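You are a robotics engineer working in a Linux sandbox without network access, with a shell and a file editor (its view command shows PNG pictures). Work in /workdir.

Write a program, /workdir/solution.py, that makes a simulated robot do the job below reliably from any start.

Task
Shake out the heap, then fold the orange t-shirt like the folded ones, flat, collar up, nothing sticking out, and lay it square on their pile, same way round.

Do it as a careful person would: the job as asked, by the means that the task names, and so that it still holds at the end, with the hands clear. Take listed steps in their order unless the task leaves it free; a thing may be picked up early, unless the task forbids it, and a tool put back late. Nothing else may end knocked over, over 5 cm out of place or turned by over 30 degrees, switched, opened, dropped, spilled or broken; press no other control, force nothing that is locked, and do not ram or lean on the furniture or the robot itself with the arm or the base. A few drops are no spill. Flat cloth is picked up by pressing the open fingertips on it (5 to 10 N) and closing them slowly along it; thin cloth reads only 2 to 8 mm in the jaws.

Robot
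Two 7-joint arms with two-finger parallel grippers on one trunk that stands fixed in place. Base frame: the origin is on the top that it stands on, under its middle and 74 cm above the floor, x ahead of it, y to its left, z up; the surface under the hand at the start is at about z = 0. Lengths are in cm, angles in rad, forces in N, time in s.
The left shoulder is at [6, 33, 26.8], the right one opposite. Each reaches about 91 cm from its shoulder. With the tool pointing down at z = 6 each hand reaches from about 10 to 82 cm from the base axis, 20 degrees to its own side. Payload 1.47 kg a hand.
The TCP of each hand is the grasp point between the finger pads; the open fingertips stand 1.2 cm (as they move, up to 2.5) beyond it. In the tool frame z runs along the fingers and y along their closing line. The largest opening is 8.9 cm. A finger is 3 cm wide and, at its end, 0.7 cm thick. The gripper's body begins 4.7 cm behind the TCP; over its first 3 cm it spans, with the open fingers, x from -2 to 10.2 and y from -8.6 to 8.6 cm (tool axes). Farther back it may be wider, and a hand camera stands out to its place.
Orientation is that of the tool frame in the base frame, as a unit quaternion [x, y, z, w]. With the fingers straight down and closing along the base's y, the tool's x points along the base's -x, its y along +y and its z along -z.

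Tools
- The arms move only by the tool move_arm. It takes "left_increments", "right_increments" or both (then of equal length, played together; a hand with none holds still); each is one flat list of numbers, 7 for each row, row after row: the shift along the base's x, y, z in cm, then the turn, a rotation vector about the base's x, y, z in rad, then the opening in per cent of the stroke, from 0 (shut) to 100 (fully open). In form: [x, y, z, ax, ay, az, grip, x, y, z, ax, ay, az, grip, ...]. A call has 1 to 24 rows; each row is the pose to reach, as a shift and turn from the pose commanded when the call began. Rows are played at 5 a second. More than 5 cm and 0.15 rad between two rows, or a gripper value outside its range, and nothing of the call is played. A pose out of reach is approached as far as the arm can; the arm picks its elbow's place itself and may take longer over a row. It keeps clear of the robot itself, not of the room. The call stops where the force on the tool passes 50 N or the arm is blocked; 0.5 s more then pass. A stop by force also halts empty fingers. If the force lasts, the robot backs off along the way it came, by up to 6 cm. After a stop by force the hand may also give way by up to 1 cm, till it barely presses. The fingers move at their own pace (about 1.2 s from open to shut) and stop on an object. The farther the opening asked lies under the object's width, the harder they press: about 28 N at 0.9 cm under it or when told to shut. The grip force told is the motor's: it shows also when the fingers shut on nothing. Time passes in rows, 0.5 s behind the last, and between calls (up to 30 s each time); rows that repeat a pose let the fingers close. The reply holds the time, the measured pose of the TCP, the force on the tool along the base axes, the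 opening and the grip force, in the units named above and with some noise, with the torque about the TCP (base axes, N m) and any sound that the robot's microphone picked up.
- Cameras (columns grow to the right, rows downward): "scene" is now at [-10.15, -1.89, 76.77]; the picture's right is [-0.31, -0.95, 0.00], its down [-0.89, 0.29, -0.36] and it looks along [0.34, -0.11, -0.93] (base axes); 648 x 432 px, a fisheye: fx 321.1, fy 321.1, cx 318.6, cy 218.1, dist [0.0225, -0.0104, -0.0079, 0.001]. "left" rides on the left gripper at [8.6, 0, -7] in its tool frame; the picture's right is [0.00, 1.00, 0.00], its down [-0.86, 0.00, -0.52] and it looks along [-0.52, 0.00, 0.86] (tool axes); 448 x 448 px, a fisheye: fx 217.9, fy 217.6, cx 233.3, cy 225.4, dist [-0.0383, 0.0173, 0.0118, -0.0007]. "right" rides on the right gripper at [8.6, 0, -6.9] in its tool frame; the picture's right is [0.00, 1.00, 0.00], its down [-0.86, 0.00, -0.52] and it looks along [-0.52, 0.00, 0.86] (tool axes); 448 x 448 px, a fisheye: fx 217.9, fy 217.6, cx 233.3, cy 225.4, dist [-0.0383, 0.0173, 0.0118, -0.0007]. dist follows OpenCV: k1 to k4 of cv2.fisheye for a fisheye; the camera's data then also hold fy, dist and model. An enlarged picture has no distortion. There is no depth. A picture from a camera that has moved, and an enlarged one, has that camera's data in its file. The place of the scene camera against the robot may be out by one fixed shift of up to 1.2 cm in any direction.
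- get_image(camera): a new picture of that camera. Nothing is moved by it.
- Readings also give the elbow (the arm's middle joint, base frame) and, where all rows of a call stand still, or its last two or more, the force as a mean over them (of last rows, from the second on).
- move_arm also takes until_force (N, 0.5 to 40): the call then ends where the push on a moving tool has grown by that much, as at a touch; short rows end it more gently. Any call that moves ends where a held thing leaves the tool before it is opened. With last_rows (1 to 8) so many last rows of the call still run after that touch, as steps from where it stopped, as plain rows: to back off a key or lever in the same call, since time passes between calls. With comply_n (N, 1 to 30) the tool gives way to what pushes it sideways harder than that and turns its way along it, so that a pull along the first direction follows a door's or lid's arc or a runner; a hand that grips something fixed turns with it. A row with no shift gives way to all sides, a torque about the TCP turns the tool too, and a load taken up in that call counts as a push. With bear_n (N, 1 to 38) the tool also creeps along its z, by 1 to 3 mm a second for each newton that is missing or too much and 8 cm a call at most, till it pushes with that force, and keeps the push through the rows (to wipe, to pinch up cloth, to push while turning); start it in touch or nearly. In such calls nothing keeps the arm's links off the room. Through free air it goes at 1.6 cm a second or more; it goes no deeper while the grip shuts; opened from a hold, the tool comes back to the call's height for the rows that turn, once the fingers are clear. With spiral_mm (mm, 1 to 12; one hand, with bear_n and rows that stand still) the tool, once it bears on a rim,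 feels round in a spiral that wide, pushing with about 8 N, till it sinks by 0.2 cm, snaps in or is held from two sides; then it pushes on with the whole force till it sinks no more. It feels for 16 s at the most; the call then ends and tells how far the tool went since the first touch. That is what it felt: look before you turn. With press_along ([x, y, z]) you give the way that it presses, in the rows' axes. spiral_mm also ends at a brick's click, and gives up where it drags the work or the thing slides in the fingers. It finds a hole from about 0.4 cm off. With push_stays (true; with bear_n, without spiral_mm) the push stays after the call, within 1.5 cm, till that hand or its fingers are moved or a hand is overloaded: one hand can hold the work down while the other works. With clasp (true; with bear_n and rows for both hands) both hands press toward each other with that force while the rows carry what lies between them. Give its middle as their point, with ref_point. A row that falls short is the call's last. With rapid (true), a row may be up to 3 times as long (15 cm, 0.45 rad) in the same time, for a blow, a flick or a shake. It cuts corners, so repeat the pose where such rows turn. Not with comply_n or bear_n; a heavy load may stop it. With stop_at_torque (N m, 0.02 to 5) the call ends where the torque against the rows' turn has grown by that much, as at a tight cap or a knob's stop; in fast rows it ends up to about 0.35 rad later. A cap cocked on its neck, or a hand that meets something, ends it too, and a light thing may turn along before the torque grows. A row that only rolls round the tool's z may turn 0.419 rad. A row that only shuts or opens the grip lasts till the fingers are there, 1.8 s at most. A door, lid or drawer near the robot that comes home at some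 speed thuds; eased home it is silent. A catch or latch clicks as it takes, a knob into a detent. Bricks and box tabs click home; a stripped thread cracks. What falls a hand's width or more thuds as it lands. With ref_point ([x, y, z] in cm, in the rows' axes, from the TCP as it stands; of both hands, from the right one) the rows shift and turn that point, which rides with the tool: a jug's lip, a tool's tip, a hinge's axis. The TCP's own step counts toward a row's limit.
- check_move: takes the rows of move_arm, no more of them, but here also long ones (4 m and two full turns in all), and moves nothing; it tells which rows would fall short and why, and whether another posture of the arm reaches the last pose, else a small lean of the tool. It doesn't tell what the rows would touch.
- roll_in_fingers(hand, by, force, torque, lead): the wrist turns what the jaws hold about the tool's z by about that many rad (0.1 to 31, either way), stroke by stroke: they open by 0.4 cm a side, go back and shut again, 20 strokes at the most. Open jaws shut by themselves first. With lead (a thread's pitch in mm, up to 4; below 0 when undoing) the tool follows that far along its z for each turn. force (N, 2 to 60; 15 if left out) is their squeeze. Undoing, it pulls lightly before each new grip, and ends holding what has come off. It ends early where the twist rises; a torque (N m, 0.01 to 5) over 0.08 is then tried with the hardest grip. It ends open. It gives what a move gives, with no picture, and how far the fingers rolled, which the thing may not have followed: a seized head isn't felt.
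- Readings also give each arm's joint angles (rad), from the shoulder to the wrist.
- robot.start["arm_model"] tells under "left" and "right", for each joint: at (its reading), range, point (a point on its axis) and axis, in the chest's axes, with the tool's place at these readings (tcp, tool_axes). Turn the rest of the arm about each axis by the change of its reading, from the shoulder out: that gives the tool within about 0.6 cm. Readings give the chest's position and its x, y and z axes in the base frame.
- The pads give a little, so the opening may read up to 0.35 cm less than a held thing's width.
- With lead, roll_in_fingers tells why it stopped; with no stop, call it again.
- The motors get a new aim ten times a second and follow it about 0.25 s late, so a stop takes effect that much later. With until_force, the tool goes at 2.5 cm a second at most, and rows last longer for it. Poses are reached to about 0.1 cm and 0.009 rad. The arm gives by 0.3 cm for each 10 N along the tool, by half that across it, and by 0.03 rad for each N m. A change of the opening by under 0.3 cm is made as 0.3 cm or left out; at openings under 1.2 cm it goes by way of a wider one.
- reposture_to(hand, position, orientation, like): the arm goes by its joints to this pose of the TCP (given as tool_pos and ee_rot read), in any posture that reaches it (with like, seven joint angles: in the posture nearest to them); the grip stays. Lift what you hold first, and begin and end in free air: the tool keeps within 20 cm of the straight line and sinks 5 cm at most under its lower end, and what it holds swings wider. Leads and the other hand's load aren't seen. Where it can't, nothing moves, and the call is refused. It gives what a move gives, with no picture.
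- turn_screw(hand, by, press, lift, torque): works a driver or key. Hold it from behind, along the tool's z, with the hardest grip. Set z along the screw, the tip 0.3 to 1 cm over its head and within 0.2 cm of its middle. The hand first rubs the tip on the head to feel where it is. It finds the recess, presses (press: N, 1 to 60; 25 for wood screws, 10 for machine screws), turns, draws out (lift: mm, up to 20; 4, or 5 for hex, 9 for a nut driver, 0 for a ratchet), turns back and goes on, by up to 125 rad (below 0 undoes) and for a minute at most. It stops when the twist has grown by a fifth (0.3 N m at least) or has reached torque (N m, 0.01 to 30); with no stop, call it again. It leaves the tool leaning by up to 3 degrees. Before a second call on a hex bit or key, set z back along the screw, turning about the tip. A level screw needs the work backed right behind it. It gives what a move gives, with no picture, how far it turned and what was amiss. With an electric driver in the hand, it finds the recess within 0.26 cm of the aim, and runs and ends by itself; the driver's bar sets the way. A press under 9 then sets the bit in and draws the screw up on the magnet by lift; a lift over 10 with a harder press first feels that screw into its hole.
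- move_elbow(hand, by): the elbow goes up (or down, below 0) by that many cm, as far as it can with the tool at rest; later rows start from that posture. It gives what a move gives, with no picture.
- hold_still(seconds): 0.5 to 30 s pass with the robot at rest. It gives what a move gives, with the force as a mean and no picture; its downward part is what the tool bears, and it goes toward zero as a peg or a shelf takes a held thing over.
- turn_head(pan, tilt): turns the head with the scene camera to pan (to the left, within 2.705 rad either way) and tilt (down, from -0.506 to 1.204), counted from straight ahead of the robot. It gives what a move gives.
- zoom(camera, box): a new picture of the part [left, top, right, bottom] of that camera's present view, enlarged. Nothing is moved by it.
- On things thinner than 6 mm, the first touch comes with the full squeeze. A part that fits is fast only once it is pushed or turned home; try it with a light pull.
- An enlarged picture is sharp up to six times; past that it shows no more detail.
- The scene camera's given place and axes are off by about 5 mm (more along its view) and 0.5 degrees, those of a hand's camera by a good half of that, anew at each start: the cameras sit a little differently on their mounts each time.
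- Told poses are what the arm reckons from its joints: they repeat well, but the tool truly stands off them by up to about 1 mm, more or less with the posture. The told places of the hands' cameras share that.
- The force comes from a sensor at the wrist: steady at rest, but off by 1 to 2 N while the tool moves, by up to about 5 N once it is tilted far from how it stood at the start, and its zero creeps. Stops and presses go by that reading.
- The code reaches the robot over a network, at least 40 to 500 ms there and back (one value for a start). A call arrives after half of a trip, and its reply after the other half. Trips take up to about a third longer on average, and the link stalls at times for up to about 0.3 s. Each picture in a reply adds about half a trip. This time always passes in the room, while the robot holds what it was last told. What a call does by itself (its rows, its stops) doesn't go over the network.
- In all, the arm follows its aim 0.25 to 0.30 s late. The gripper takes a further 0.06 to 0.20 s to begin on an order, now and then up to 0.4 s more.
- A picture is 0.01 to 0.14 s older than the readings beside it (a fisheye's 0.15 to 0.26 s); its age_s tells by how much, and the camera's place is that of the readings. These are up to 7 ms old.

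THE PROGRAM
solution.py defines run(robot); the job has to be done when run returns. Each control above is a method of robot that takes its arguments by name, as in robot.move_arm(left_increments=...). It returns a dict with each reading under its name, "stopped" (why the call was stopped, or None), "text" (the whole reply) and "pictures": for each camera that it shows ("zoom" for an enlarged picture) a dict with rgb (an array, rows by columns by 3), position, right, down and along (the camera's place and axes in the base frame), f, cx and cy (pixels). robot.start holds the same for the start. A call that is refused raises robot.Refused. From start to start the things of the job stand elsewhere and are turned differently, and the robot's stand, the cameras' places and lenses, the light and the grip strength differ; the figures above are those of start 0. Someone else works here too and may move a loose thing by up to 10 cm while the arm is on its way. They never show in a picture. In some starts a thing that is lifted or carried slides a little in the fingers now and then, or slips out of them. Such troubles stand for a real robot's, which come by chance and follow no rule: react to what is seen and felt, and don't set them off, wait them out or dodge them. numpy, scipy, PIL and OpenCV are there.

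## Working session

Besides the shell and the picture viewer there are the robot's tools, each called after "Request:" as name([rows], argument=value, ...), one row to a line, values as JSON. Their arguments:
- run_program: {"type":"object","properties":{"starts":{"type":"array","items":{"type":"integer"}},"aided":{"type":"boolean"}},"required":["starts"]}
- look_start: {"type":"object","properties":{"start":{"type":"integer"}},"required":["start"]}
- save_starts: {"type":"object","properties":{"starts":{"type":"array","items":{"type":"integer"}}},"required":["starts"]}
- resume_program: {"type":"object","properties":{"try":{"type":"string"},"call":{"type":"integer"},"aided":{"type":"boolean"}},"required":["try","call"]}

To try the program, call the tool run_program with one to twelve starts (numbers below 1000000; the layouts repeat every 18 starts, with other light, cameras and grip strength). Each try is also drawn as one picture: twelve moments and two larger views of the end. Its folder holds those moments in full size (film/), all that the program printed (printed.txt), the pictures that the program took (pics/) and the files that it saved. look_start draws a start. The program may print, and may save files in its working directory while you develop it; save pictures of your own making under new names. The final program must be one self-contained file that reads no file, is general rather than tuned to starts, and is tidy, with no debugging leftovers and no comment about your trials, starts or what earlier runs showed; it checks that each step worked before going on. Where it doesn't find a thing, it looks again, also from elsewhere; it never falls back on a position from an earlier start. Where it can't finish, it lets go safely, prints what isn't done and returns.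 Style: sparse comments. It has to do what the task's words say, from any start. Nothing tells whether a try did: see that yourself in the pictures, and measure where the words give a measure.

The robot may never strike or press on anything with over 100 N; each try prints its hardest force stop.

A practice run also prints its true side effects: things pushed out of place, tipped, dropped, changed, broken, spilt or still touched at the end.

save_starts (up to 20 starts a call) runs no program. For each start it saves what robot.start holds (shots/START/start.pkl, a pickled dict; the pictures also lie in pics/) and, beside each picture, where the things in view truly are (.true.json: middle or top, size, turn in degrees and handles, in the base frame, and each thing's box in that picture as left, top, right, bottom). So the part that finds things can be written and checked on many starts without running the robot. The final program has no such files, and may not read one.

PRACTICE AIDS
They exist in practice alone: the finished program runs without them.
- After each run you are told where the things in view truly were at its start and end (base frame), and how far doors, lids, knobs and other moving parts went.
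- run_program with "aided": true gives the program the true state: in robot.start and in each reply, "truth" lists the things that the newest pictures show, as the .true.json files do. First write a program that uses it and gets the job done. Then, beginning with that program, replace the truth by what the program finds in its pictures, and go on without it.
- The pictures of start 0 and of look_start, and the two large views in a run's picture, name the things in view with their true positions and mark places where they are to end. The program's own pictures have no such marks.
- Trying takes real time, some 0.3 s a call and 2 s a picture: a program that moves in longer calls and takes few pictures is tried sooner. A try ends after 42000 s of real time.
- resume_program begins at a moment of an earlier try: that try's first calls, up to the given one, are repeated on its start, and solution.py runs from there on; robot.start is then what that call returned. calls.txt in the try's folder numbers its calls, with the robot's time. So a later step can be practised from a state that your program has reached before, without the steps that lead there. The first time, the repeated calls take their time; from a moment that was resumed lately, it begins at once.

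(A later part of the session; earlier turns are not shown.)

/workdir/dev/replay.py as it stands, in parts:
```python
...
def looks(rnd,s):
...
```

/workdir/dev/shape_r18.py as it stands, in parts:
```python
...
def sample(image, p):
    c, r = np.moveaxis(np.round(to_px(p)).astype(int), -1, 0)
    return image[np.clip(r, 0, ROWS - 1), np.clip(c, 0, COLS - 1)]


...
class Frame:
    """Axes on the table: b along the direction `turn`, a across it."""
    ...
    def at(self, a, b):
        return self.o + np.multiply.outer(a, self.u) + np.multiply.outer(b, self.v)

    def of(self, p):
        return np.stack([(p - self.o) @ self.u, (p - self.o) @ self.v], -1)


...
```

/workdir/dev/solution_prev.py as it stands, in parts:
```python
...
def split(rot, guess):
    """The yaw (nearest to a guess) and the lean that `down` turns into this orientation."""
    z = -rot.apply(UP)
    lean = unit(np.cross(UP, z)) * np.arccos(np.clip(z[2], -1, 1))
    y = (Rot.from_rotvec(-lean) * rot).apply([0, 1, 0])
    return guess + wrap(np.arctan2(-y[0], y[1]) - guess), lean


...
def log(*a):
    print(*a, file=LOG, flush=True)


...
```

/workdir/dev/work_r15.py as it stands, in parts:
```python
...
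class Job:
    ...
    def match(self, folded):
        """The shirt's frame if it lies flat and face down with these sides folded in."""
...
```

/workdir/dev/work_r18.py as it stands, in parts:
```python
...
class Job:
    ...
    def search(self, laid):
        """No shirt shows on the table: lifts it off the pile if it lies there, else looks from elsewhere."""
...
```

View /workdir/pics/m.png

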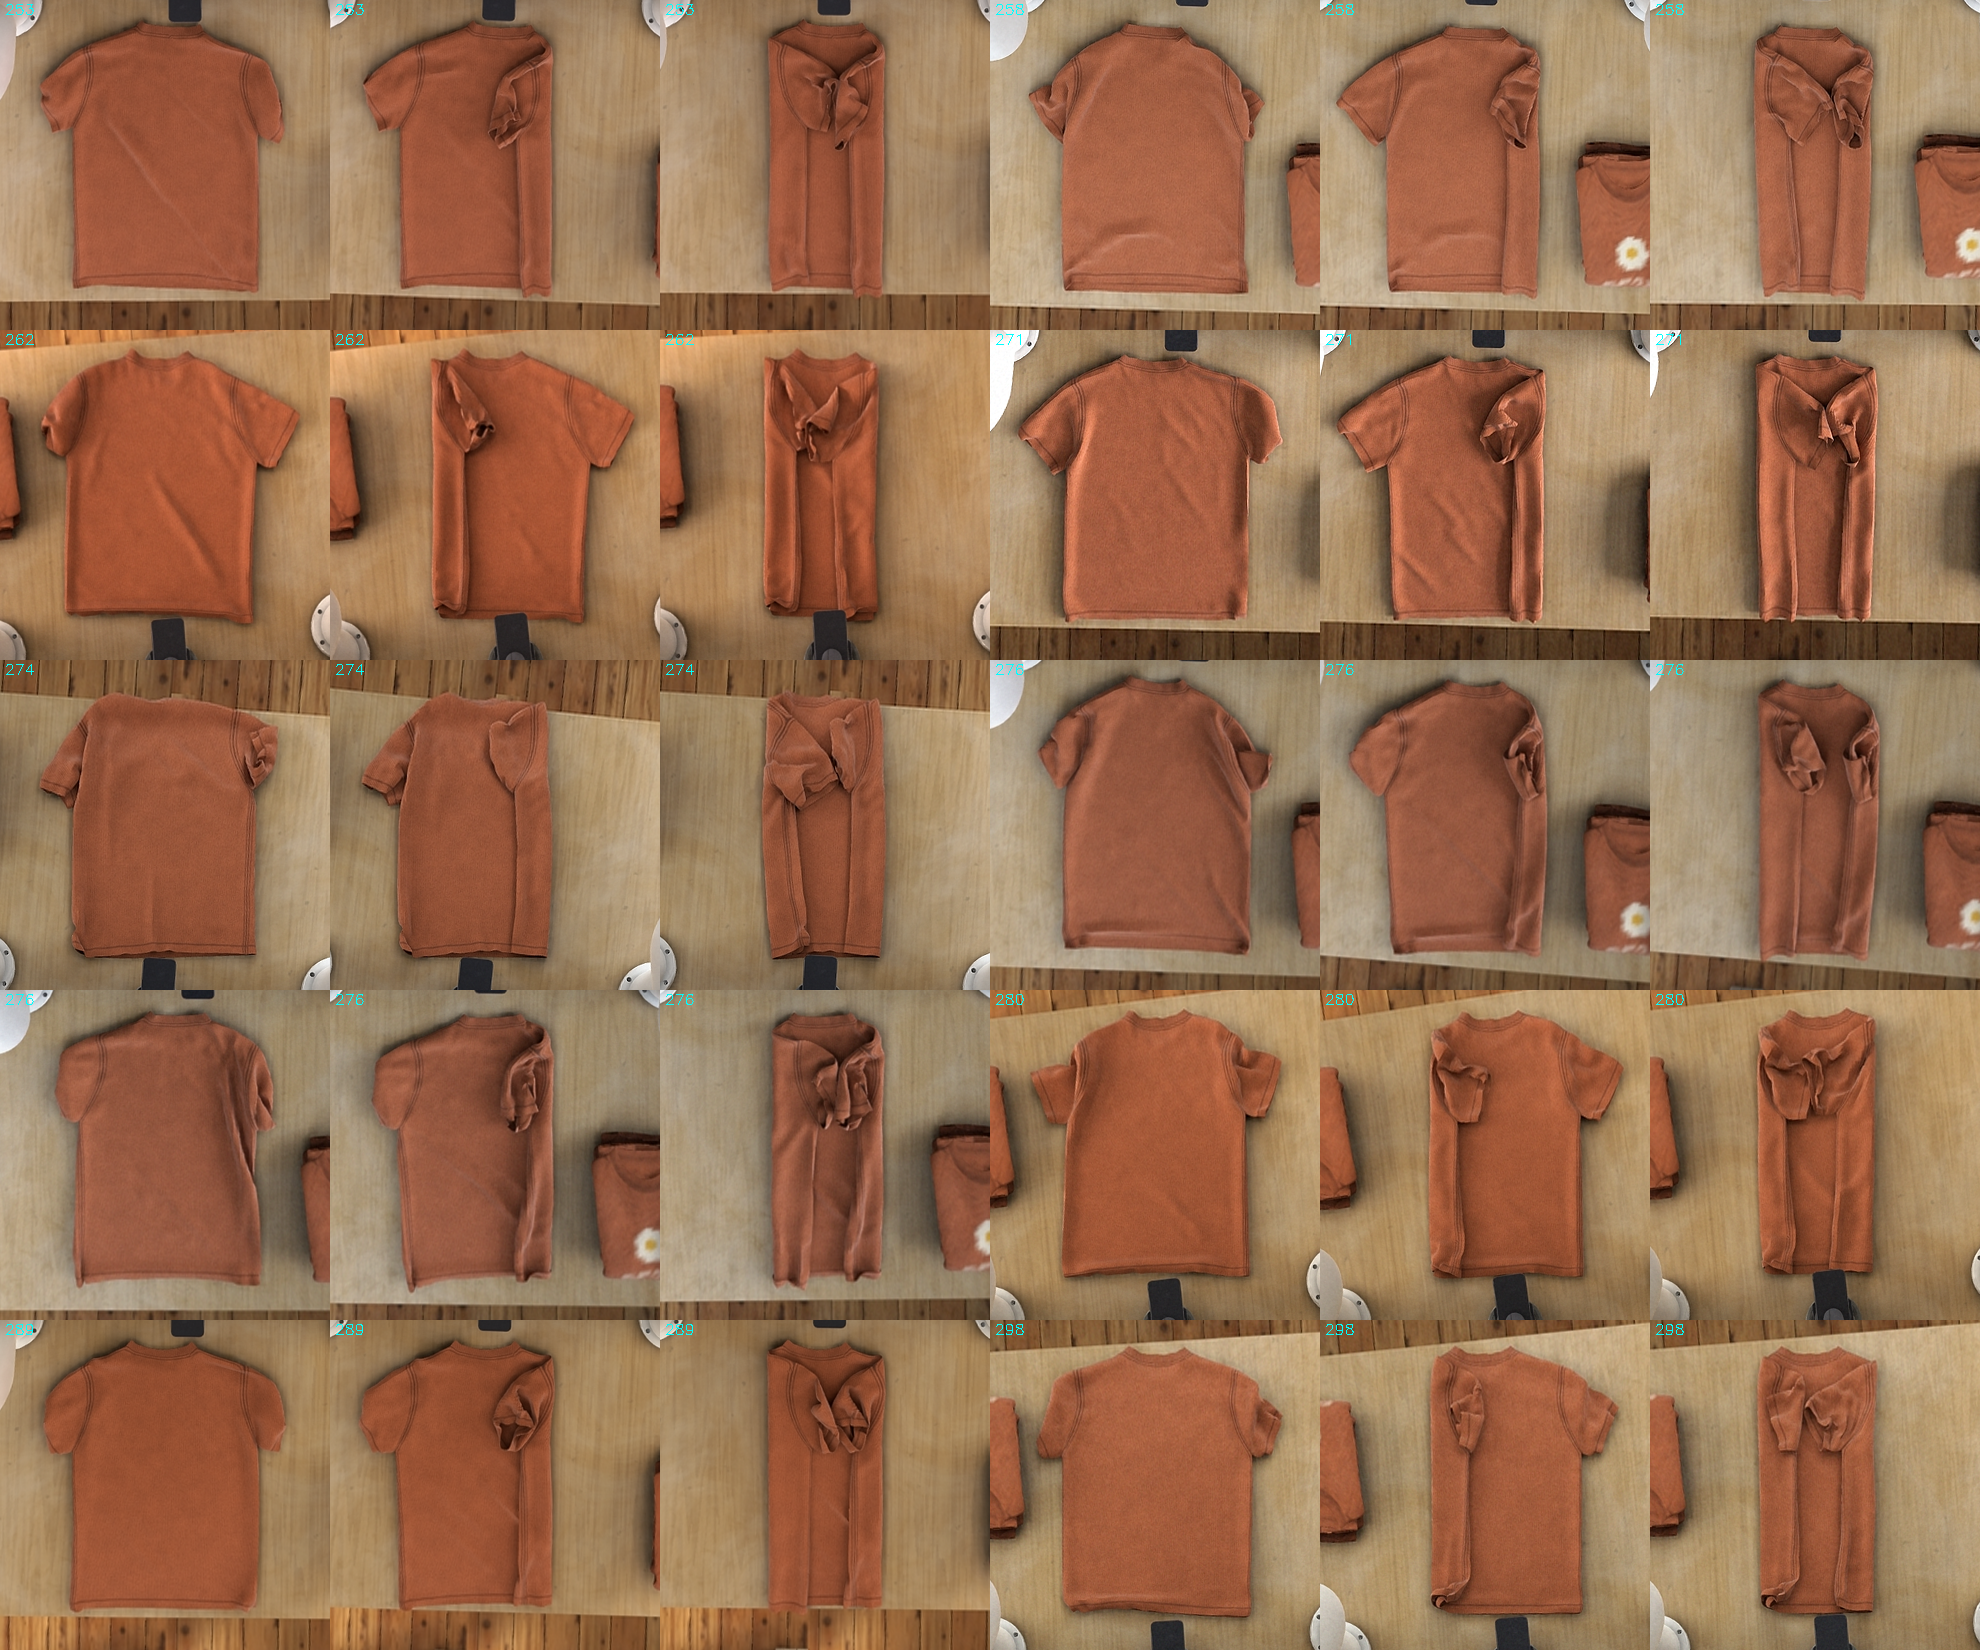

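```bash
cd /workdir; cat > dev/t14.py <<'E'
"""t14.py ROUND:starts,...: crease positions against the true neck and hem middle after each side fold"""
from replay import *
import multiprocessing as mp
def one(a):
    rnd,s=a; d=glob.glob(f'/workdir/runs/{rnd:03d}_*start{s}')[0]; L=open(d+'/log.txt').read().split('\n')
    info={}
    for i,l in enumerate(L):
        if l.startswith('look '):
            n=int(l.split()[1]); m=re.match(r'match \((.*?)\) \[(.*?)\] (\S+)',L[i+1])
            if m: info[n]=(tuple(int(v) for v in re.findall('-?1',m[1])),S.Frame(np.array(m[2].split(),float),float(m[3])))
    out=[]; st={}
    for n,J,t in looks(rnd,s):
        if n not in info or not t or J.mask is None: continue
        fo,f=info[n]; neck=f.of(np.array(t['neck'][:2])); oc=f.of(np.array(t['own_corners'])[:,:2])
        def ext(sg,b):
            a=np.arange(5,32,.1); return a[S.sample(J.mask,f.at(sg*a,b))].max(initial=0)
        st[n]=dict(fo=fo,neck=neck,oc=oc,e={sg:[ext(sg,b) for b in (8,25,33,35,38,41,44)] for sg in(-1,1)},far=f.v[0]>0,y=f.at(0,42)[1])
        if fo and n-1 in st and st[n-1]['fo']==fo[:-1]:
            sg=fo[-1]; p=st[n-1]; e=st[n]['e'][sg]; c=p['oc'][2:][np.argmax(sg*p['oc'][2:,0])]
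            out.append(f"{rnd} {s:3d} {'H' if s%18 in(1,4,6,10) else ' '} {'F' if p['far'] else 'N'} fold{len(fo)} s={sg:2d} y={p['y']:5.1f} | before ext25/33/35/38/41/44 {np.round(p['e'][sg][1:],1)} neck {sg*p['neck'][0]:4.1f} cuff {sg*c[0]:.1f},{c[1]:.1f} | crease-neck b41 {e[5]-sg*neck[0]:.1f} b33 {e[2]-sg*neck[0]:.1f} b8 {e[0]-sg*neck[0]:.1f}")
    return out
jobs=[(int(r),int(d.split('start')[-1])) for r in sys.argv[1].split(',') for d in sorted(glob.glob(f'/workdir/runs/{int(r):03d}_*start*'))]
res=sum(mp.Pool(6).map(one,jobs),[])
for k in ('fold1','fold2'):
    for h in (' H ','   '): print('\n'.join(l for l in res if k in l and l[6:9]==h)); print()
E
cd dev; time python3 t14.py 14,15,18 2>&1 | tail -100
```

```text
15 217 H N fold1 s= 1 y= -3.5 | before ext25/33/35/38/41/44 [17.2 22.  22.  20.9 20.3 17.7] neck -0.7 cuff 17.3,37.9 | crease-neck b41 13.2 b33 12.5 b8 12.5
15 220 H F fold1 s=-1 y= -4.0 | before ext25/33/35/38/41/44 [18.1 22.4 21.8 20.8 19.3 13.5] neck  0.9 cuff 19.6,32.8 | crease-neck b41 9.5 b33 9.5 b8 9.4
15 222 H F fold1 s=-1 y= -8.2 | before ext25/33/35/38/41/44 [17.1 22.8 21.9 20.2 18.  16.2] neck  0.5 cuff 16.8,32.6 | crease-neck b41 10.5 b33 10.6 b8 11.0
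15 226 H F fold1 s=-1 y= -5.2 | before ext25/33/35/38/41/44 [17.8 24.6 25.3 23.3 20.8 18.2] neck  0.9 cuff 24.4,33.9 | crease-neck b41 10.2 b33 10.3 b8 10.8
15 235 H F fold1 s=-1 y= -2.6 | before ext25/33/35/38/41/44 [17.4 18.9 19.6 20.4 21.5 15.7] neck  0.9 cuff 16.5,41.6 | crease-neck b41 9.2 b33 9.4 b8 9.7
15 238 H F fold1 s=-1 y= -0.6 | before ext25/33/35/38/41/44 [18.6 20.6 21.  20.1 16.4 11.6] neck  1.4 cuff 18.0,29.8 | crease-neck b41 8.8 b33 8.7 b8 8.4
15 240 H N fold1 s= 1 y= -8.9 | before ext25/33/35/38/41/44 [16.8 21.2 21.7 20.6 19.6 18.5] neck -2.5 cuff 16.3,38.8 | crease-neck b41 14.3 b33 13.3 b8 14.8
15 244 H F fold1 s=-1 y= -5.6 | before ext25/33/35/38/41/44 [18.  22.1 22.2 22.1 21.8 19.1] neck  1.2 cuff 18.4,37.1 | crease-neck b41 9.0 b33 9.0 b8 9.2
18 253 H N fold1 s= 1 y= -3.4 | before ext25/33/35/38/41/44 [17.5 22.  21.7 20.9 19.9 17.6] neck  0.3 cuff 19.2,36.2 | crease-neck b41 9.8 b33 9.8 b8 9.9
18 258 H N fold1 s= 1 y= -6.9 | before ext25/33/35/38/41/44 [17.1 18.9 20.  19.4 16.1 13.2] neck -0.4 cuff 19.9,37.1 | crease-neck b41 12.4 b33 12.0 b8 11.9
18 262 H F fold1 s=-1 y= -2.1 | before ext25/33/35/38/41/44 [17.4 21.3 21.6 22.1 20.4 18. ] neck  0.5 cuff 20.6,35.3 | crease-neck b41 11.1 b33 10.8 b8 11.1
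18 271 H N fold1 s= 1 y= -4.0 | before ext25/33/35/38/41/44 [17.5 22.1 23.7 23.  22.4 19.6] neck -1.0 cuff 19.3,38.3 | crease-neck b41 13.5 b33 13.0 b8 12.9
18 274 H F fold1 s= 1 y=  1.6 | before ext25/33/35/38/41/44 [17.3 18.7 20.2 21.3 21.3 18.3] neck -2.6 cuff 17.0,39.6 | crease-neck b41 12.9 b33 13.1 b8 13.2
18 276 H N fold1 s= 1 y= -7.1 | before ext25/33/35/38/41/44 [17.7 20.9 21.2 18.6 16.9 14.4] neck  0.7 cuff 20.6,36.1 | crease-neck b41 12.0 b33 12.6 b8 11.8
18 276 H N fold1 s= 1 y= -6.4 | before ext25/33/35/38/41/44 [16.7 19.9 19.9 19.7 18.9 17.3] neck  2.9 cuff 17.4,33.9 | crease-neck b41 10.8 b33 10.5 b8 10.3
18 280 H F fold1 s=-1 y= -3.3 | before ext25/33/35/38/41/44 [17.1 21.3 22.1 23.3 16.2 15.3] neck -0.1 cuff 21.9,37.7 | crease-neck b41 11.2 b33 11.2 b8 11.3
18 289 H N fold1 s= 1 y= -4.3 | before ext25/33/35/38/41/44 [17.6 21.8 22.6 22.3 21.5 19.1] neck -0.4 cuff 19.0,37.8 | crease-neck b41 12.6 b33 12.0 b8 12.3
18 298 H F fold1 s=-1 y= -0.6 | before ext25/33/35/38/41/44 [17.7 22.6 21.9 20.9 20.2 19.4] neck  0.0 cuff 15.9,36.0 | crease-neck b41 9.8 b33 9.8 b8 9.7

14 200   N fold1 s= 1 y= -2.6 | before ext25/33/35/38/41/44 [18.5 25.6 26.9 28.4 24.7 19.9] neck  0.3 cuff 27.8,39.8 | crease-neck b41 10.4 b33 10.0 b8 10.0
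14 201   N fold1 s= 1 y= -1.8 | before ext25/33/35/38/41/44 [18.1 25.3 26.7 27.9 23.7 18.7] neck -0.2 cuff 27.2,38.9 | crease-neck b41 10.8 b33 10.5 b8 10.7
14 203   N fold1 s= 1 y= -2.3 | before ext25/33/35/38/41/44 [18.  25.  26.2 27.8 24.  18.8] neck -0.3 cuff 27.2,39.6 | crease-neck b41 9.9 b33 9.5 b8 9.8
14 205   N fold1 s= 1 y= -6.0 | before ext25/33/35/38/41/44 [18.4 25.3 26.5 28.2 24.4 19.4] neck  0.3 cuff 27.7,40.0 | crease-neck b41 10.0 b33 9.6 b8 9.9
14 206   N fold1 s= 1 y= -4.0 | before ext25/33/35/38/41/44 [18.1 25.  26.3 27.8 24.2 19.1] neck -0.9 cuff 26.6,39.8 | crease-neck b41 11.9 b33 11.6 b8 11.6
14 207   N fold1 s= 1 y= -3.8 | before ext25/33/35/38/41/44 [18.2 25.2 26.5 28.1 24.2 19.2] neck -0.0 cuff 27.4,39.5 | crease-neck b41 10.2 b33 9.9 b8 10.3
14 209   N fold1 s= 1 y= -5.4 | before ext25/33/35/38/41/44 [18.5 25.6 26.7 28.5 24.7 19.8] neck  0.6 cuff 28.2,38.5 | crease-neck b41 9.7 b33 9.2 b8 10.1
14 210   N fold1 s= 1 y= -3.2 | before ext25/33/35/38/41/44 [18.2 25.1 26.4 28.1 24.  19.2] neck  0.2 cuff 27.5,38.8 | crease-neck b41 10.5 b33 10.2 b8 10.5
14 211   N fold1 s= 1 y= -4.2 | before ext25/33/35/38/41/44 [18.2 25.2 26.7 28.1 24.6 19.4] neck  0.6 cuff 27.9,38.7 | crease-neck b41 9.5 b33 9.4 b8 9.6
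14 212   N fold1 s= 1 y= -7.5 | before ext25/33/35/38/41/44 [18.3 25.4 26.7 28.2 24.8 19.7] neck  0.3 cuff 27.8,38.8 | crease-neck b41 10.4 b33 10.2 b8 10.7
14 213   N fold1 s= 1 y= -3.4 | before ext25/33/35/38/41/44 [18.3 25.3 26.5 28.2 24.4 19.4] neck  0.6 cuff 28.0,38.8 | crease-neck b41 9.8 b33 9.5 b8 9.8
14 214   N fold1 s=-1 y=  1.9 | before ext25/33/35/38/41/44 [18.  25.1 26.4 27.9 24.3 19.2] neck -0.3 cuff 27.1,39.2 | crease-neck b41 11.1 b33 10.8 b8 11.0
15 198   N fold1 s= 1 y= -3.8 | before ext25/33/35/38/41/44 [18.1 24.9 26.1 27.8 23.9 19. ] neck -0.4 cuff 27.1,38.9 | crease-neck b41 10.6 b33 10.4 b8 10.5
15 215   N fold1 s= 1 y=-11.1 | before ext25/33/35/38/41/44 [18.5 25.4 26.5 28.5 25.7 20.7] neck  1.2 cuff 28.7,38.7 | crease-neck b41 8.9 b33 8.6 b8 9.3
15 218   N fold1 s= 1 y= -2.8 | before ext25/33/35/38/41/44 [18.1 25.4 26.7 28.2 24.1 19.3] neck  0.6 cuff 28.0,39.0 | crease-neck b41 9.7 b33 9.2 b8 9.6
15 218   F fold1 s=-1 y= -0.6 | before ext25/33/35/38/41/44 [17.5 21.3 21.2 20.9 20.7 19.2] neck  1.8 cuff 16.3,36.9 | crease-neck b41 8.9 b33 9.3 b8 9.4
15 219   N fold1 s= 1 y= -2.9 | before ext25/33/35/38/41/44 [18.2 25.2 26.6 28.  24.2 19.2] neck  0.9 cuff 28.3,38.1 | crease-neck b41 9.6 b33 9.3 b8 9.2
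15 219   F fold1 s=-1 y= -2.9 | before ext25/33/35/38/41/44 [18.  22.6 23.4 22.4 21.8 19.2] neck  0.3 cuff 18.6,38.6 | crease-neck b41 10.2 b33 10.2 b8 10.0

15 217 H N fold2 s=-1 y=  0.6 | before ext25/33/35/38/41/44 [18.  23.2 22.8 22.7 22.3 19.3] neck  2.2 cuff 20.5,36.0 | crease-neck b41 8.9 b33 8.7 b8 8.1
15 220 H F fold2 s= 1 y= -3.1 | before ext25/33/35/38/41/44 [17.3 21.7 21.5 21.  19.9 15.5] neck -1.1 cuff 16.5,34.3 | crease-neck b41 11.4 b33 10.7 b8 11.6
15 235 H F fold2 s= 1 y= -1.0 | before ext25/33/35/38/41/44 [18.4 24.8 25.8 26.1 22.4 17.6] neck -0.9 cuff 24.7,37.7 | crease-neck b41 11.6 b33 11.1 b8 11.4
15 238 H F fold2 s= 1 y=  0.6 | before ext25/33/35/38/41/44 [16.7 22.2 22.2 22.2 19.7 12.3] neck -1.6 cuff 20.1,35.9 | crease-neck b41 11.9 b33 11.7 b8 12.2
15 240 H N fold2 s=-1 y= -1.0 | before ext25/33/35/38/41/44 [19.5 26.6 26.8 25.8 24.2 20.8] neck  3.5 cuff 26.6,35.1 | crease-neck b41 7.8 b33 7.6 b8 8.3
15 244 H F fold2 s= 1 y= -4.3 | before ext25/33/35/38/41/44 [18.  22.  21.9 22.6 22.  19.3] neck -1.5 cuff 19.1,36.0 | crease-neck b41 11.4 b33 11.0 b8 11.1
18 253 H N fold2 s=-1 y=  0.1 | before ext25/33/35/38/41/44 [18.  22.8 24.  24.7 23.4 19.5] neck -0.5 cuff 23.5,40.8 | crease-neck b41 11.3 b33 11.3 b8 11.7
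18 258 H N fold2 s=-1 y=  0.8 | before ext25/33/35/38/41/44 [18.1 24.1 25.7 26.6 23.5 19.6] neck  1.8 cuff 26.2,37.6 | crease-neck b41 9.8 b33 9.9 b8 8.9
18 262 H F fold2 s= 1 y= -0.7 | before ext25/33/35/38/41/44 [18.7 24.7 25.9 27.1 24.6 19.8] neck  0.2 cuff 25.5,38.8 | crease-neck b41 10.3 b33 10.0 b8 10.1
18 271 H N fold2 s=-1 y=  0.4 | before ext25/33/35/38/41/44 [18.4 24.8 26.4 28.  24.7 20.2] neck  2.3 cuff 27.9,38.5 | crease-neck b41 9.0 b33 9.1 b8 8.5
18 274 H F fold2 s=-1 y=  0.5 | before ext25/33/35/38/41/44 [17.9 24.8 24.2 21.9 19.6 16.2] neck  2.8 cuff 24.3,32.5 | crease-neck b41 8.7 b33 9.2 b8 8.3
18 276 H N fold2 s=-1 y= -0.9 | before ext25/33/35/38/41/44 [19.2 24.1 25.8 25.4 23.5 20.3] neck  1.5 cuff 22.8,38.0 | crease-neck b41 10.3 b33 10.3 b8 10.5
18 276 H N fold2 s=-1 y=  0.7 | before ext25/33/35/38/41/44 [18.7 22.9 23.5 23.  22.8 19.6] neck  0.1 cuff 18.7,38.9 | crease-neck b41 10.3 b33 10.2 b8 10.1
18 280 H F fold2 s= 1 y= -1.6 | before ext25/33/35/38/41/44 [18.  23.3 24.  25.2 25.1 19.2] neck  0.8 cuff 24.5,39.6 | crease-neck b41 10.8 b33 10.6 b8 10.2
18 289 H N fold2 s=-1 y=  0.3 | before ext25/33/35/38/41/44 [18.4 24.4 25.8 25.1 24.6 20.9] neck  1.7 cuff 22.5,39.1 | crease-neck b41 9.4 b33 9.3 b8 9.1
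18 298 H F fold2 s= 1 y=  0.4 | before ext25/33/35/38/41/44 [17.8 22.1 22.9 24.2 23.3 18.6] neck -0.8 cuff 23.3,39.1 | crease-neck b41 12.3 b33 11.9 b8 11.9

14 200   N fold2 s=-1 y=  0.3 | before ext25/33/35/38/41/44 [18.  25.3 26.8 28.1 24.2 19.2] neck -0.4 cuff 26.9,39.4 | crease-neck b41 11.1 b33 11.1 b8 11.3
14 201   N fold2 s=-1 y=  0.7 | before ext25/33/35/38/41/44 [17.9 24.9 26.1 27.8 24.6 19.6] neck  0.3 cuff 27.8,39.8 | crease-neck b41 9.9 b33 9.7 b8 10.1
14 203   N fold2 s=-1 y=  0.2 | before ext25/33/35/38/41/44 [17.9 24.7 25.9 27.6 23.7 18.8] neck -0.7 cuff 26.8,39.5 | crease-neck b41 10.4 b33 10.2 b8 10.4
14 205   N fold2 s=-1 y=  0.4 | before ext25/33/35/38/41/44 [18.  25.1 26.3 27.8 24.2 19. ] neck -0.6 cuff 27.2,40.7 | crease-neck b41 11.0 b33 10.8 b8 11.1
14 206   N fold2 s=-1 y=  0.8 | before ext25/33/35/38/41/44 [18.3 25.6 27.  28.2 24.1 19.3] neck  1.2 cuff 28.5,39.3 | crease-neck b41 9.2 b33 9.2 b8 9.2
14 207   N fold2 s=-1 y=  0.9 | before ext25/33/35/38/41/44 [18.3 25.2 26.5 28.1 24.2 19.1] neck -0.2 cuff 27.5,39.7 | crease-neck b41 10.4 b33 10.3 b8 10.4
14 209   N fold2 s=-1 y=  0.5 | before ext25/33/35/38/41/44 [18.1 25.2 26.7 28.1 24.7 19.4] neck -0.9 cuff 26.5,38.4 | crease-neck b41 11.7 b33 11.6 b8 11.8
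14 210   N fold2 s=-1 y=  0.7 | before ext25/33/35/38/41/44 [18.2 25.2 26.5 27.9 24.2 18.8] neck  0.2 cuff 27.6,38.7 | crease-neck b41 10.1 b33 10.0 b8 10.8
14 211   N fold2 s=-1 y=  0.5 | before ext25/33/35/38/41/44 [18.1 25.  26.1 27.9 24.4 19.5] neck -0.9 cuff 26.6,39.1 | crease-neck b41 11.4 b33 11.0 b8 11.5
14 212   N fold2 s=-1 y=  0.5 | before ext25/33/35/38/41/44 [18.3 25.4 26.6 28.1 24.7 19.5] neck -0.1 cuff 27.3,38.6 | crease-neck b41 10.2 b33 10.2 b8 10.3
14 213   N fold2 s=-1 y=  0.3 | before ext25/33/35/38/41/44 [17.9 25.1 26.5 27.9 23.8 18.9] neck -0.7 cuff 26.7,38.8 | crease-neck b41 10.9 b33 11.0 b8 11.2
14 214   N fold2 s= 1 y= -0.9 | before ext25/33/35/38/41/44 [18.4 25.6 26.9 28.2 24.1 19.1] neck  0.6 cuff 27.9,38.7 | crease-neck b41 10.0 b33 9.6 b8 10.0
15 198   N fold2 s=-1 y=  0.4 | before ext25/33/35/38/41/44 [18.1 24.5 25.7 27.6 25.1 20. ] neck  0.0 cuff 27.5,39.4 | crease-neck b41 9.8 b33 9.7 b8 9.9
15 215   N fold2 s=-1 y= -3.7 | before ext25/33/35/38/41/44 [18.4 25.4 26.7 28.3 25.5 20.3] neck -1.6 cuff 25.9,38.7 | crease-neck b41 12.1 b33 11.9 b8 12.1
15 218   N fold2 s=-1 y=  0.3 | before ext25/33/35/38/41/44 [18.  25.  26.2 27.7 23.9 19. ] neck -0.9 cuff 26.6,39.2 | crease-neck b41 11.2 b33 11.0 b8 10.9
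15 218   F fold2 s= 1 y=  1.1 | before ext25/33/35/38/41/44 [18.2 24.  25.2 26.6 23.8 19.8] neck -1.1 cuff 25.2,38.5 | crease-neck b41 11.6 b33 11.5 b8 12.9
15 219   N fold2 s=-1 y=  0.3 | before ext25/33/35/38/41/44 [18.1 25.1 26.5 27.9 24.2 19.1] neck -1.3 cuff 26.3,38.6 | crease-neck b41 11.4 b33 11.4 b8 11.8
15 219   F fold2 s= 1 y= -1.6 | before ext25/33/35/38/41/44 [17.7 21.9 23.1 21.7 20.7 18.5] neck -0.5 cuff 17.7,35.5 | crease-neck b41 12.1 b33 11.3 b8 11.6

real	1m5.510s
user	1m58.192s
sys	0m6.096s
```

```bash
cd /workdir; cat > dev/t15.py <<'E'
import re,sys,glob,ast,numpy as np
for rnd in sys.argv[1].split(','):
  for d in sorted(glob.glob(f'/workdir/runs/{int(rnd):03d}_*start*')):
    s=int(d.split('start')[-1]); L=open(d+'/log.txt').read().split('\n')
    idx=[i for i,l in enumerate(L) if l.startswith('look ')]
    for i,j in zip(idx,idx[1:]):
        m=re.match(r'match \((.*?)\) \[(.*?)\] (\S+)',L[i+1]); m2=re.match(r'match \((.*?)\) \[',L[j+1])
        if not(m and m2 and m[1]=='' and m2[1].count('1')==1): continue
        try: t0,t1=(ast.literal_eval(L[k][L[k].index('{'):]) for k in (i,j))
        except Exception: continue
        sg=int(m2[1].strip(',')); o=np.array(m[2].split(),float); a=float(m[3]); v=np.array([np.cos(a),np.sin(a)]); u=np.array([v[1],-v[0]])*sg
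        of=lambda p:np.array([(np.array(p)[...,:2]-o)@u,(np.array(p)[...,:2]-o)@v]).T
        mv=[l for l in L[i:j] if re.search(r' (pinch|move):move_arm',l)]
        P=lambda l:sorted((of(ast.literal_eval(x)).round(1).tolist() for x in re.findall(r'[lr] (\[.*?\])',l)),key=lambda p:-p[1])
        k=max(n for n,l in enumerate(mv) if ' pinch:' in l)
        c0,c1=of(t0['own_corners']),of(t1['own_corners']); far=np.argmin(c0[:2,0]); 
        reg=[l for l in L[i:j] if l.startswith('register')][0]
        print(rnd,s,'H' if s%18 in(1,4,6,10) else ' ','F' if v[0]>0 else 'N','pinch',P(mv[k]),'end',P(mv[-1]),'neck moved',(of(t1['neck'])-of(t0['neck'])).round(1),'far hem moved',(c1[far]-c0[far]).round(1),'neck',of(t0['neck']).round(1), reg[9:22])
E
python3 dev/t15.py 14,15,18 | sort -k3,4
```

```text
15 218   F pinch [[20.9, 32.7], [15.7, 5.6]] end [[5.4, 32.6], [9.7, 5.6]] neck moved [ 1.2 -0.2] far hem moved [ 1.  -0.1] neck [ 1.8 48.3] [-0.2  0.2] 0
15 219   F pinch [[22.4, 33.5], [17.3, 6.3]] end [[3.6, 33.2], [9.1, 6.1]] neck moved [ 1.5 -0.1] far hem moved [1.6 0.1] neck [ 0.3 49.4] [0.2 0.4] 0.9
14 200   N pinch [[24.2, 33.7], [17.6, 5.8]] end [[2.8, 33.8], [10.0, 6.1]] neck moved [ 2.9 -0.9] far hem moved [ 3.7 -0.5] neck [ 0.3 49.6] [-1.4  0. ] 0
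14 201   N pinch [[24.1, 33.3], [16.9, 4.1]] end [[1.5, 33.6], [8.7, 4.4]] neck moved [ 2.4 -0.8] far hem moved [ 3.  -0.4] neck [-0.2 48.9] [-0.2 -0.4] 0
14 203   N pinch [[24.3, 33.4], [17.9, 5.1]] end [[2.4, 33.5], [10.2, 5.3]] neck moved [ 3.3 -0.7] far hem moved [3.6 0. ] neck [-0.3 49.1] [-1.   0.4] 0
14 205   N pinch [[24.4, 33.9], [17.2, 6.1]] end [[6.0, 34.0], [12.8, 6.3]] neck moved [ 6.7 -0.7] far hem moved [ 7.2 -0.6] neck [ 0.3 50.2] [-1.4 -0.2] 0
14 206   N pinch [[23.8, 33.1], [17.0, 4.8]] end [[3.6, 33.3], [10.5, 5.1]] neck moved [ 4.6 -0.8] far hem moved [ 5.5 -0.8] neck [-0.9 49.3] [-0.6 -0.6] 0
14 207   N pinch [[24.6, 33.1], [17.4, 5.1]] end [[4.3, 33.3], [11.1, 5.3]] neck moved [ 4.9 -0.7] far hem moved [ 5.3 -0.3] neck [-0.  49.4] [-0.8  0.4] 0
14 209   N pinch [[24.7, 32.8], [18.6, 4.1]] end [[6.0, 32.9], [13.7, 4.4]] neck moved [ 6.2 -0.5] far hem moved [6.  0.1] neck [ 0.6 48.2] [0.  0.4] 0.9
14 210   N pinch [[24.4, 32.8], [17.7, 4.5]] end [[3.5, 33.1], [10.1, 4.8]] neck moved [ 3.5 -0.8] far hem moved [ 4.8 -0.8] neck [ 0.2 48.6] [-0.4  0.2] 0
14 211   N pinch [[24.9, 32.8], [18.1, 4.7]] end [[4.7, 33.1], [11.6, 4.9]] neck moved [ 5.  -0.5] far hem moved [ 5.3 -0.1] neck [ 0.6 48.7] [-0.2  0.4] 0
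14 212   N pinch [[24.8, 32.4], [18.2, 4.3]] end [[7.4, 32.5], [14.4, 4.6]] neck moved [ 7.9 -0.2] far hem moved [7.5 0.4] neck [ 0.3 48.5] [-0.4  0.4] 0
14 213   N pinch [[24.8, 32.7], [18.1, 4.2]] end [[3.8, 33.0], [10.5, 4.5]] neck moved [ 3.7 -0.7] far hem moved [ 4.4 -0.4] neck [ 0.6 48.6] [-0.2  0.2] 0
14 214   N pinch [[24.1, 32.0], [17.3, 4.2]] end [[1.9, 32.2], [9.1, 4.4]] neck moved [ 2.5 -1. ] far hem moved [ 3.4 -0.9] neck [-0.3 48.7] [-0.2  0. ] 0
15 198   N pinch [[24.2, 32.3], [17.9, 3.9]] end [[4.1, 32.6], [11.3, 4.2]] neck moved [ 4.4 -0.4] far hem moved [4.6 0.1] neck [-0.4 48.4] [0.2 0.2] 0.9
15 215   N pinch [[25.1, 32.9], [18.9, 4.6]] end [[7.8, 33.0], [14.9, 4.8]] neck moved [ 7.8 -0.4] far hem moved [7.2 0.5] neck [ 1.2 48.4] [-0.6  1. ] 0
15 218   N pinch [[24.6, 32.8], [18.1, 4.2]] end [[2.8, 33.0], [10.6, 4.3]] neck moved [ 3.3 -1. ] far hem moved [ 4.1 -0.6] neck [ 0.6 48.8] [-0.2  0.2] 0
15 219   N pinch [[24.9, 32.5], [18.1, 3.8]] end [[3.9, 32.7], [10.7, 4.0]] neck moved [ 3.5 -0.9] far hem moved [ 4.5 -0.8] neck [ 0.9 48.1] [0.2 0.4] 0.9
15 220 H F pinch [[22.1, 33.1], [17.3, 5.6]] end [[4.2, 32.9], [8.7, 5.5]] neck moved [ 1.1 -0.3] far hem moved [ 1.4 -0.2] neck [ 0.9 46.4] [-0.2  0.2] 0
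15 222 H F pinch [[21.6, 33.0], [15.3, 5.7]] end [[2.7, 32.8], [9.4, 5.6]] neck moved [ 1.2 -0.2] far hem moved [0.8 0.1] neck [ 0.5 48.5] [-0.2 -0.4] 0
15 226 H F pinch [[23.5, 32.0], [15.9, 5.1]] end [[1.1, 31.7], [9.1, 5.2]] neck moved [ 0.7 -0.2] far hem moved [ 0.6 -0.3] neck [ 0.9 48.1] [-1.  -0.2] 0
15 235 H F pinch [[18.8, 33.0], [15.8, 4.0]] end [[8.3, 32.9], [10.5, 3.9]] neck moved [1.6 0.1] far hem moved [1.3 0.4] neck [ 0.9 47.7] [0.  0.4] 0.9
15 238 H F pinch [[19.8, 32.6], [16.2, 6.3]] end [[5.4, 32.4], [7.9, 6.2]] neck moved [ 1.4 -0.3] far hem moved [ 1.9 -0.3] neck [ 1.4 45.2] [-0.4 -0.6] 0
15 244 H F pinch [[22.3, 32.6], [17.7, 4.3]] end [[4.9, 32.4], [9.2, 4.1]] neck moved [ 1.5 -0.2] far hem moved [ 1.4 -0.1] neck [ 1.2 47.1] [-0.2  0.6] 0
18 262 H F pinch [[21.2, 37.9], [17.8, 9.9]] end [[5.1, 37.7], [9.3, 9.8]] neck moved [ 0.4 -0.8] far hem moved [ 2.5 -1.2] neck [ 0.5 49.4] [-0.8  0.4] 0
18 274 H F pinch [[19.5, 37.4], [15.9, 7.9]] end [[4.1, 37.3], [8.8, 7.9]] neck moved [0.8 0.2] far hem moved [ 1.8 -0.4] neck [-2.6 46.8] [-1.   0.8] 0
18 280 H F pinch [[22.5, 37.3], [16.9, 7.4]] end [[3.2, 37.0], [8.8, 7.4]] neck moved [ 0.7 -0.9] far hem moved [ 2.2 -1.3] neck [-0.1 48.9] [-1.2  0. ] 0
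18 298 H F pinch [[19.7, 38.1], [17.2, 8.6]] end [[5.1, 37.9], [8.4, 8.6]] neck moved [ 1.5 -0.4] far hem moved [ 2.3 -0.5] neck [ 0.  48.9] [-0.8 -0.2] 0
15 217 H N pinch [[21.3, 33.5], [17.7, 5.2]] end [[6.8, 33.6], [9.9, 5.2]] neck moved [ 2.6 -1.2] far hem moved [ 4.3 -1. ] neck [-0.7 49.5] [-1.  -0.2] 0
15 240 H N pinch [[20.4, 32.6], [18.0, 6.6]] end [[11.3, 32.7], [14.7, 6.8]] neck moved [ 6.9 -0.3] far hem moved [ 6.7 -0.1] neck [-2.5 48.8] [0.2 0. ] 0.9
18 253 H N pinch [[19.5, 38.9], [16.6, 5.8]] end [[7.6, 39.2], [11.4, 6.0]] neck moved [ 3.4 -0.5] far hem moved [ 4.6 -0.9] neck [ 0.3 50. ] [-0.2  0. ] 0
18 258 H N pinch [[18.4, 38.8], [17.1, 6.5]] end [[13.1, 38.9], [14.7, 6.7]] neck moved [ 6.3 -0.6] far hem moved [ 6.7 -0.5] neck [-0.4 50.7] [-0.4  0. ] 0
18 271 H N pinch [[22.4, 35.6], [15.9, 6.3]] end [[5.5, 35.7], [11.7, 6.4]] neck moved [ 3.  -0.7] far hem moved [ 4.6 -0.5] neck [-1. 49.] [-0.4 -0.6] 0
18 276 H N pinch [[18.0, 39.3], [17.2, 7.0]] end [[13.9, 39.3], [15.5, 7.3]] neck moved [ 3.6 -1.5] far hem moved [ 7.7 -2.5] neck [ 0.7 50.7] [-1.   0.4] 0
18 276 H N pinch [[19.0, 39.1], [17.5, 7.7]] end [[12.3, 39.3], [14.8, 7.8]] neck moved [ 4.1 -1.4] far hem moved [ 7.7 -1.8] neck [ 2.9 50.3] [-1.2  0.2] 0
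18 289 H N pinch [[21.5, 37.2], [17.0, 6.5]] end [[7.2, 37.3], [12.7, 6.5]] neck moved [ 3.1 -1. ] far hem moved [ 5.3 -1.1] neck [-0.4 49.1] [-0.4  0.2] 0
```

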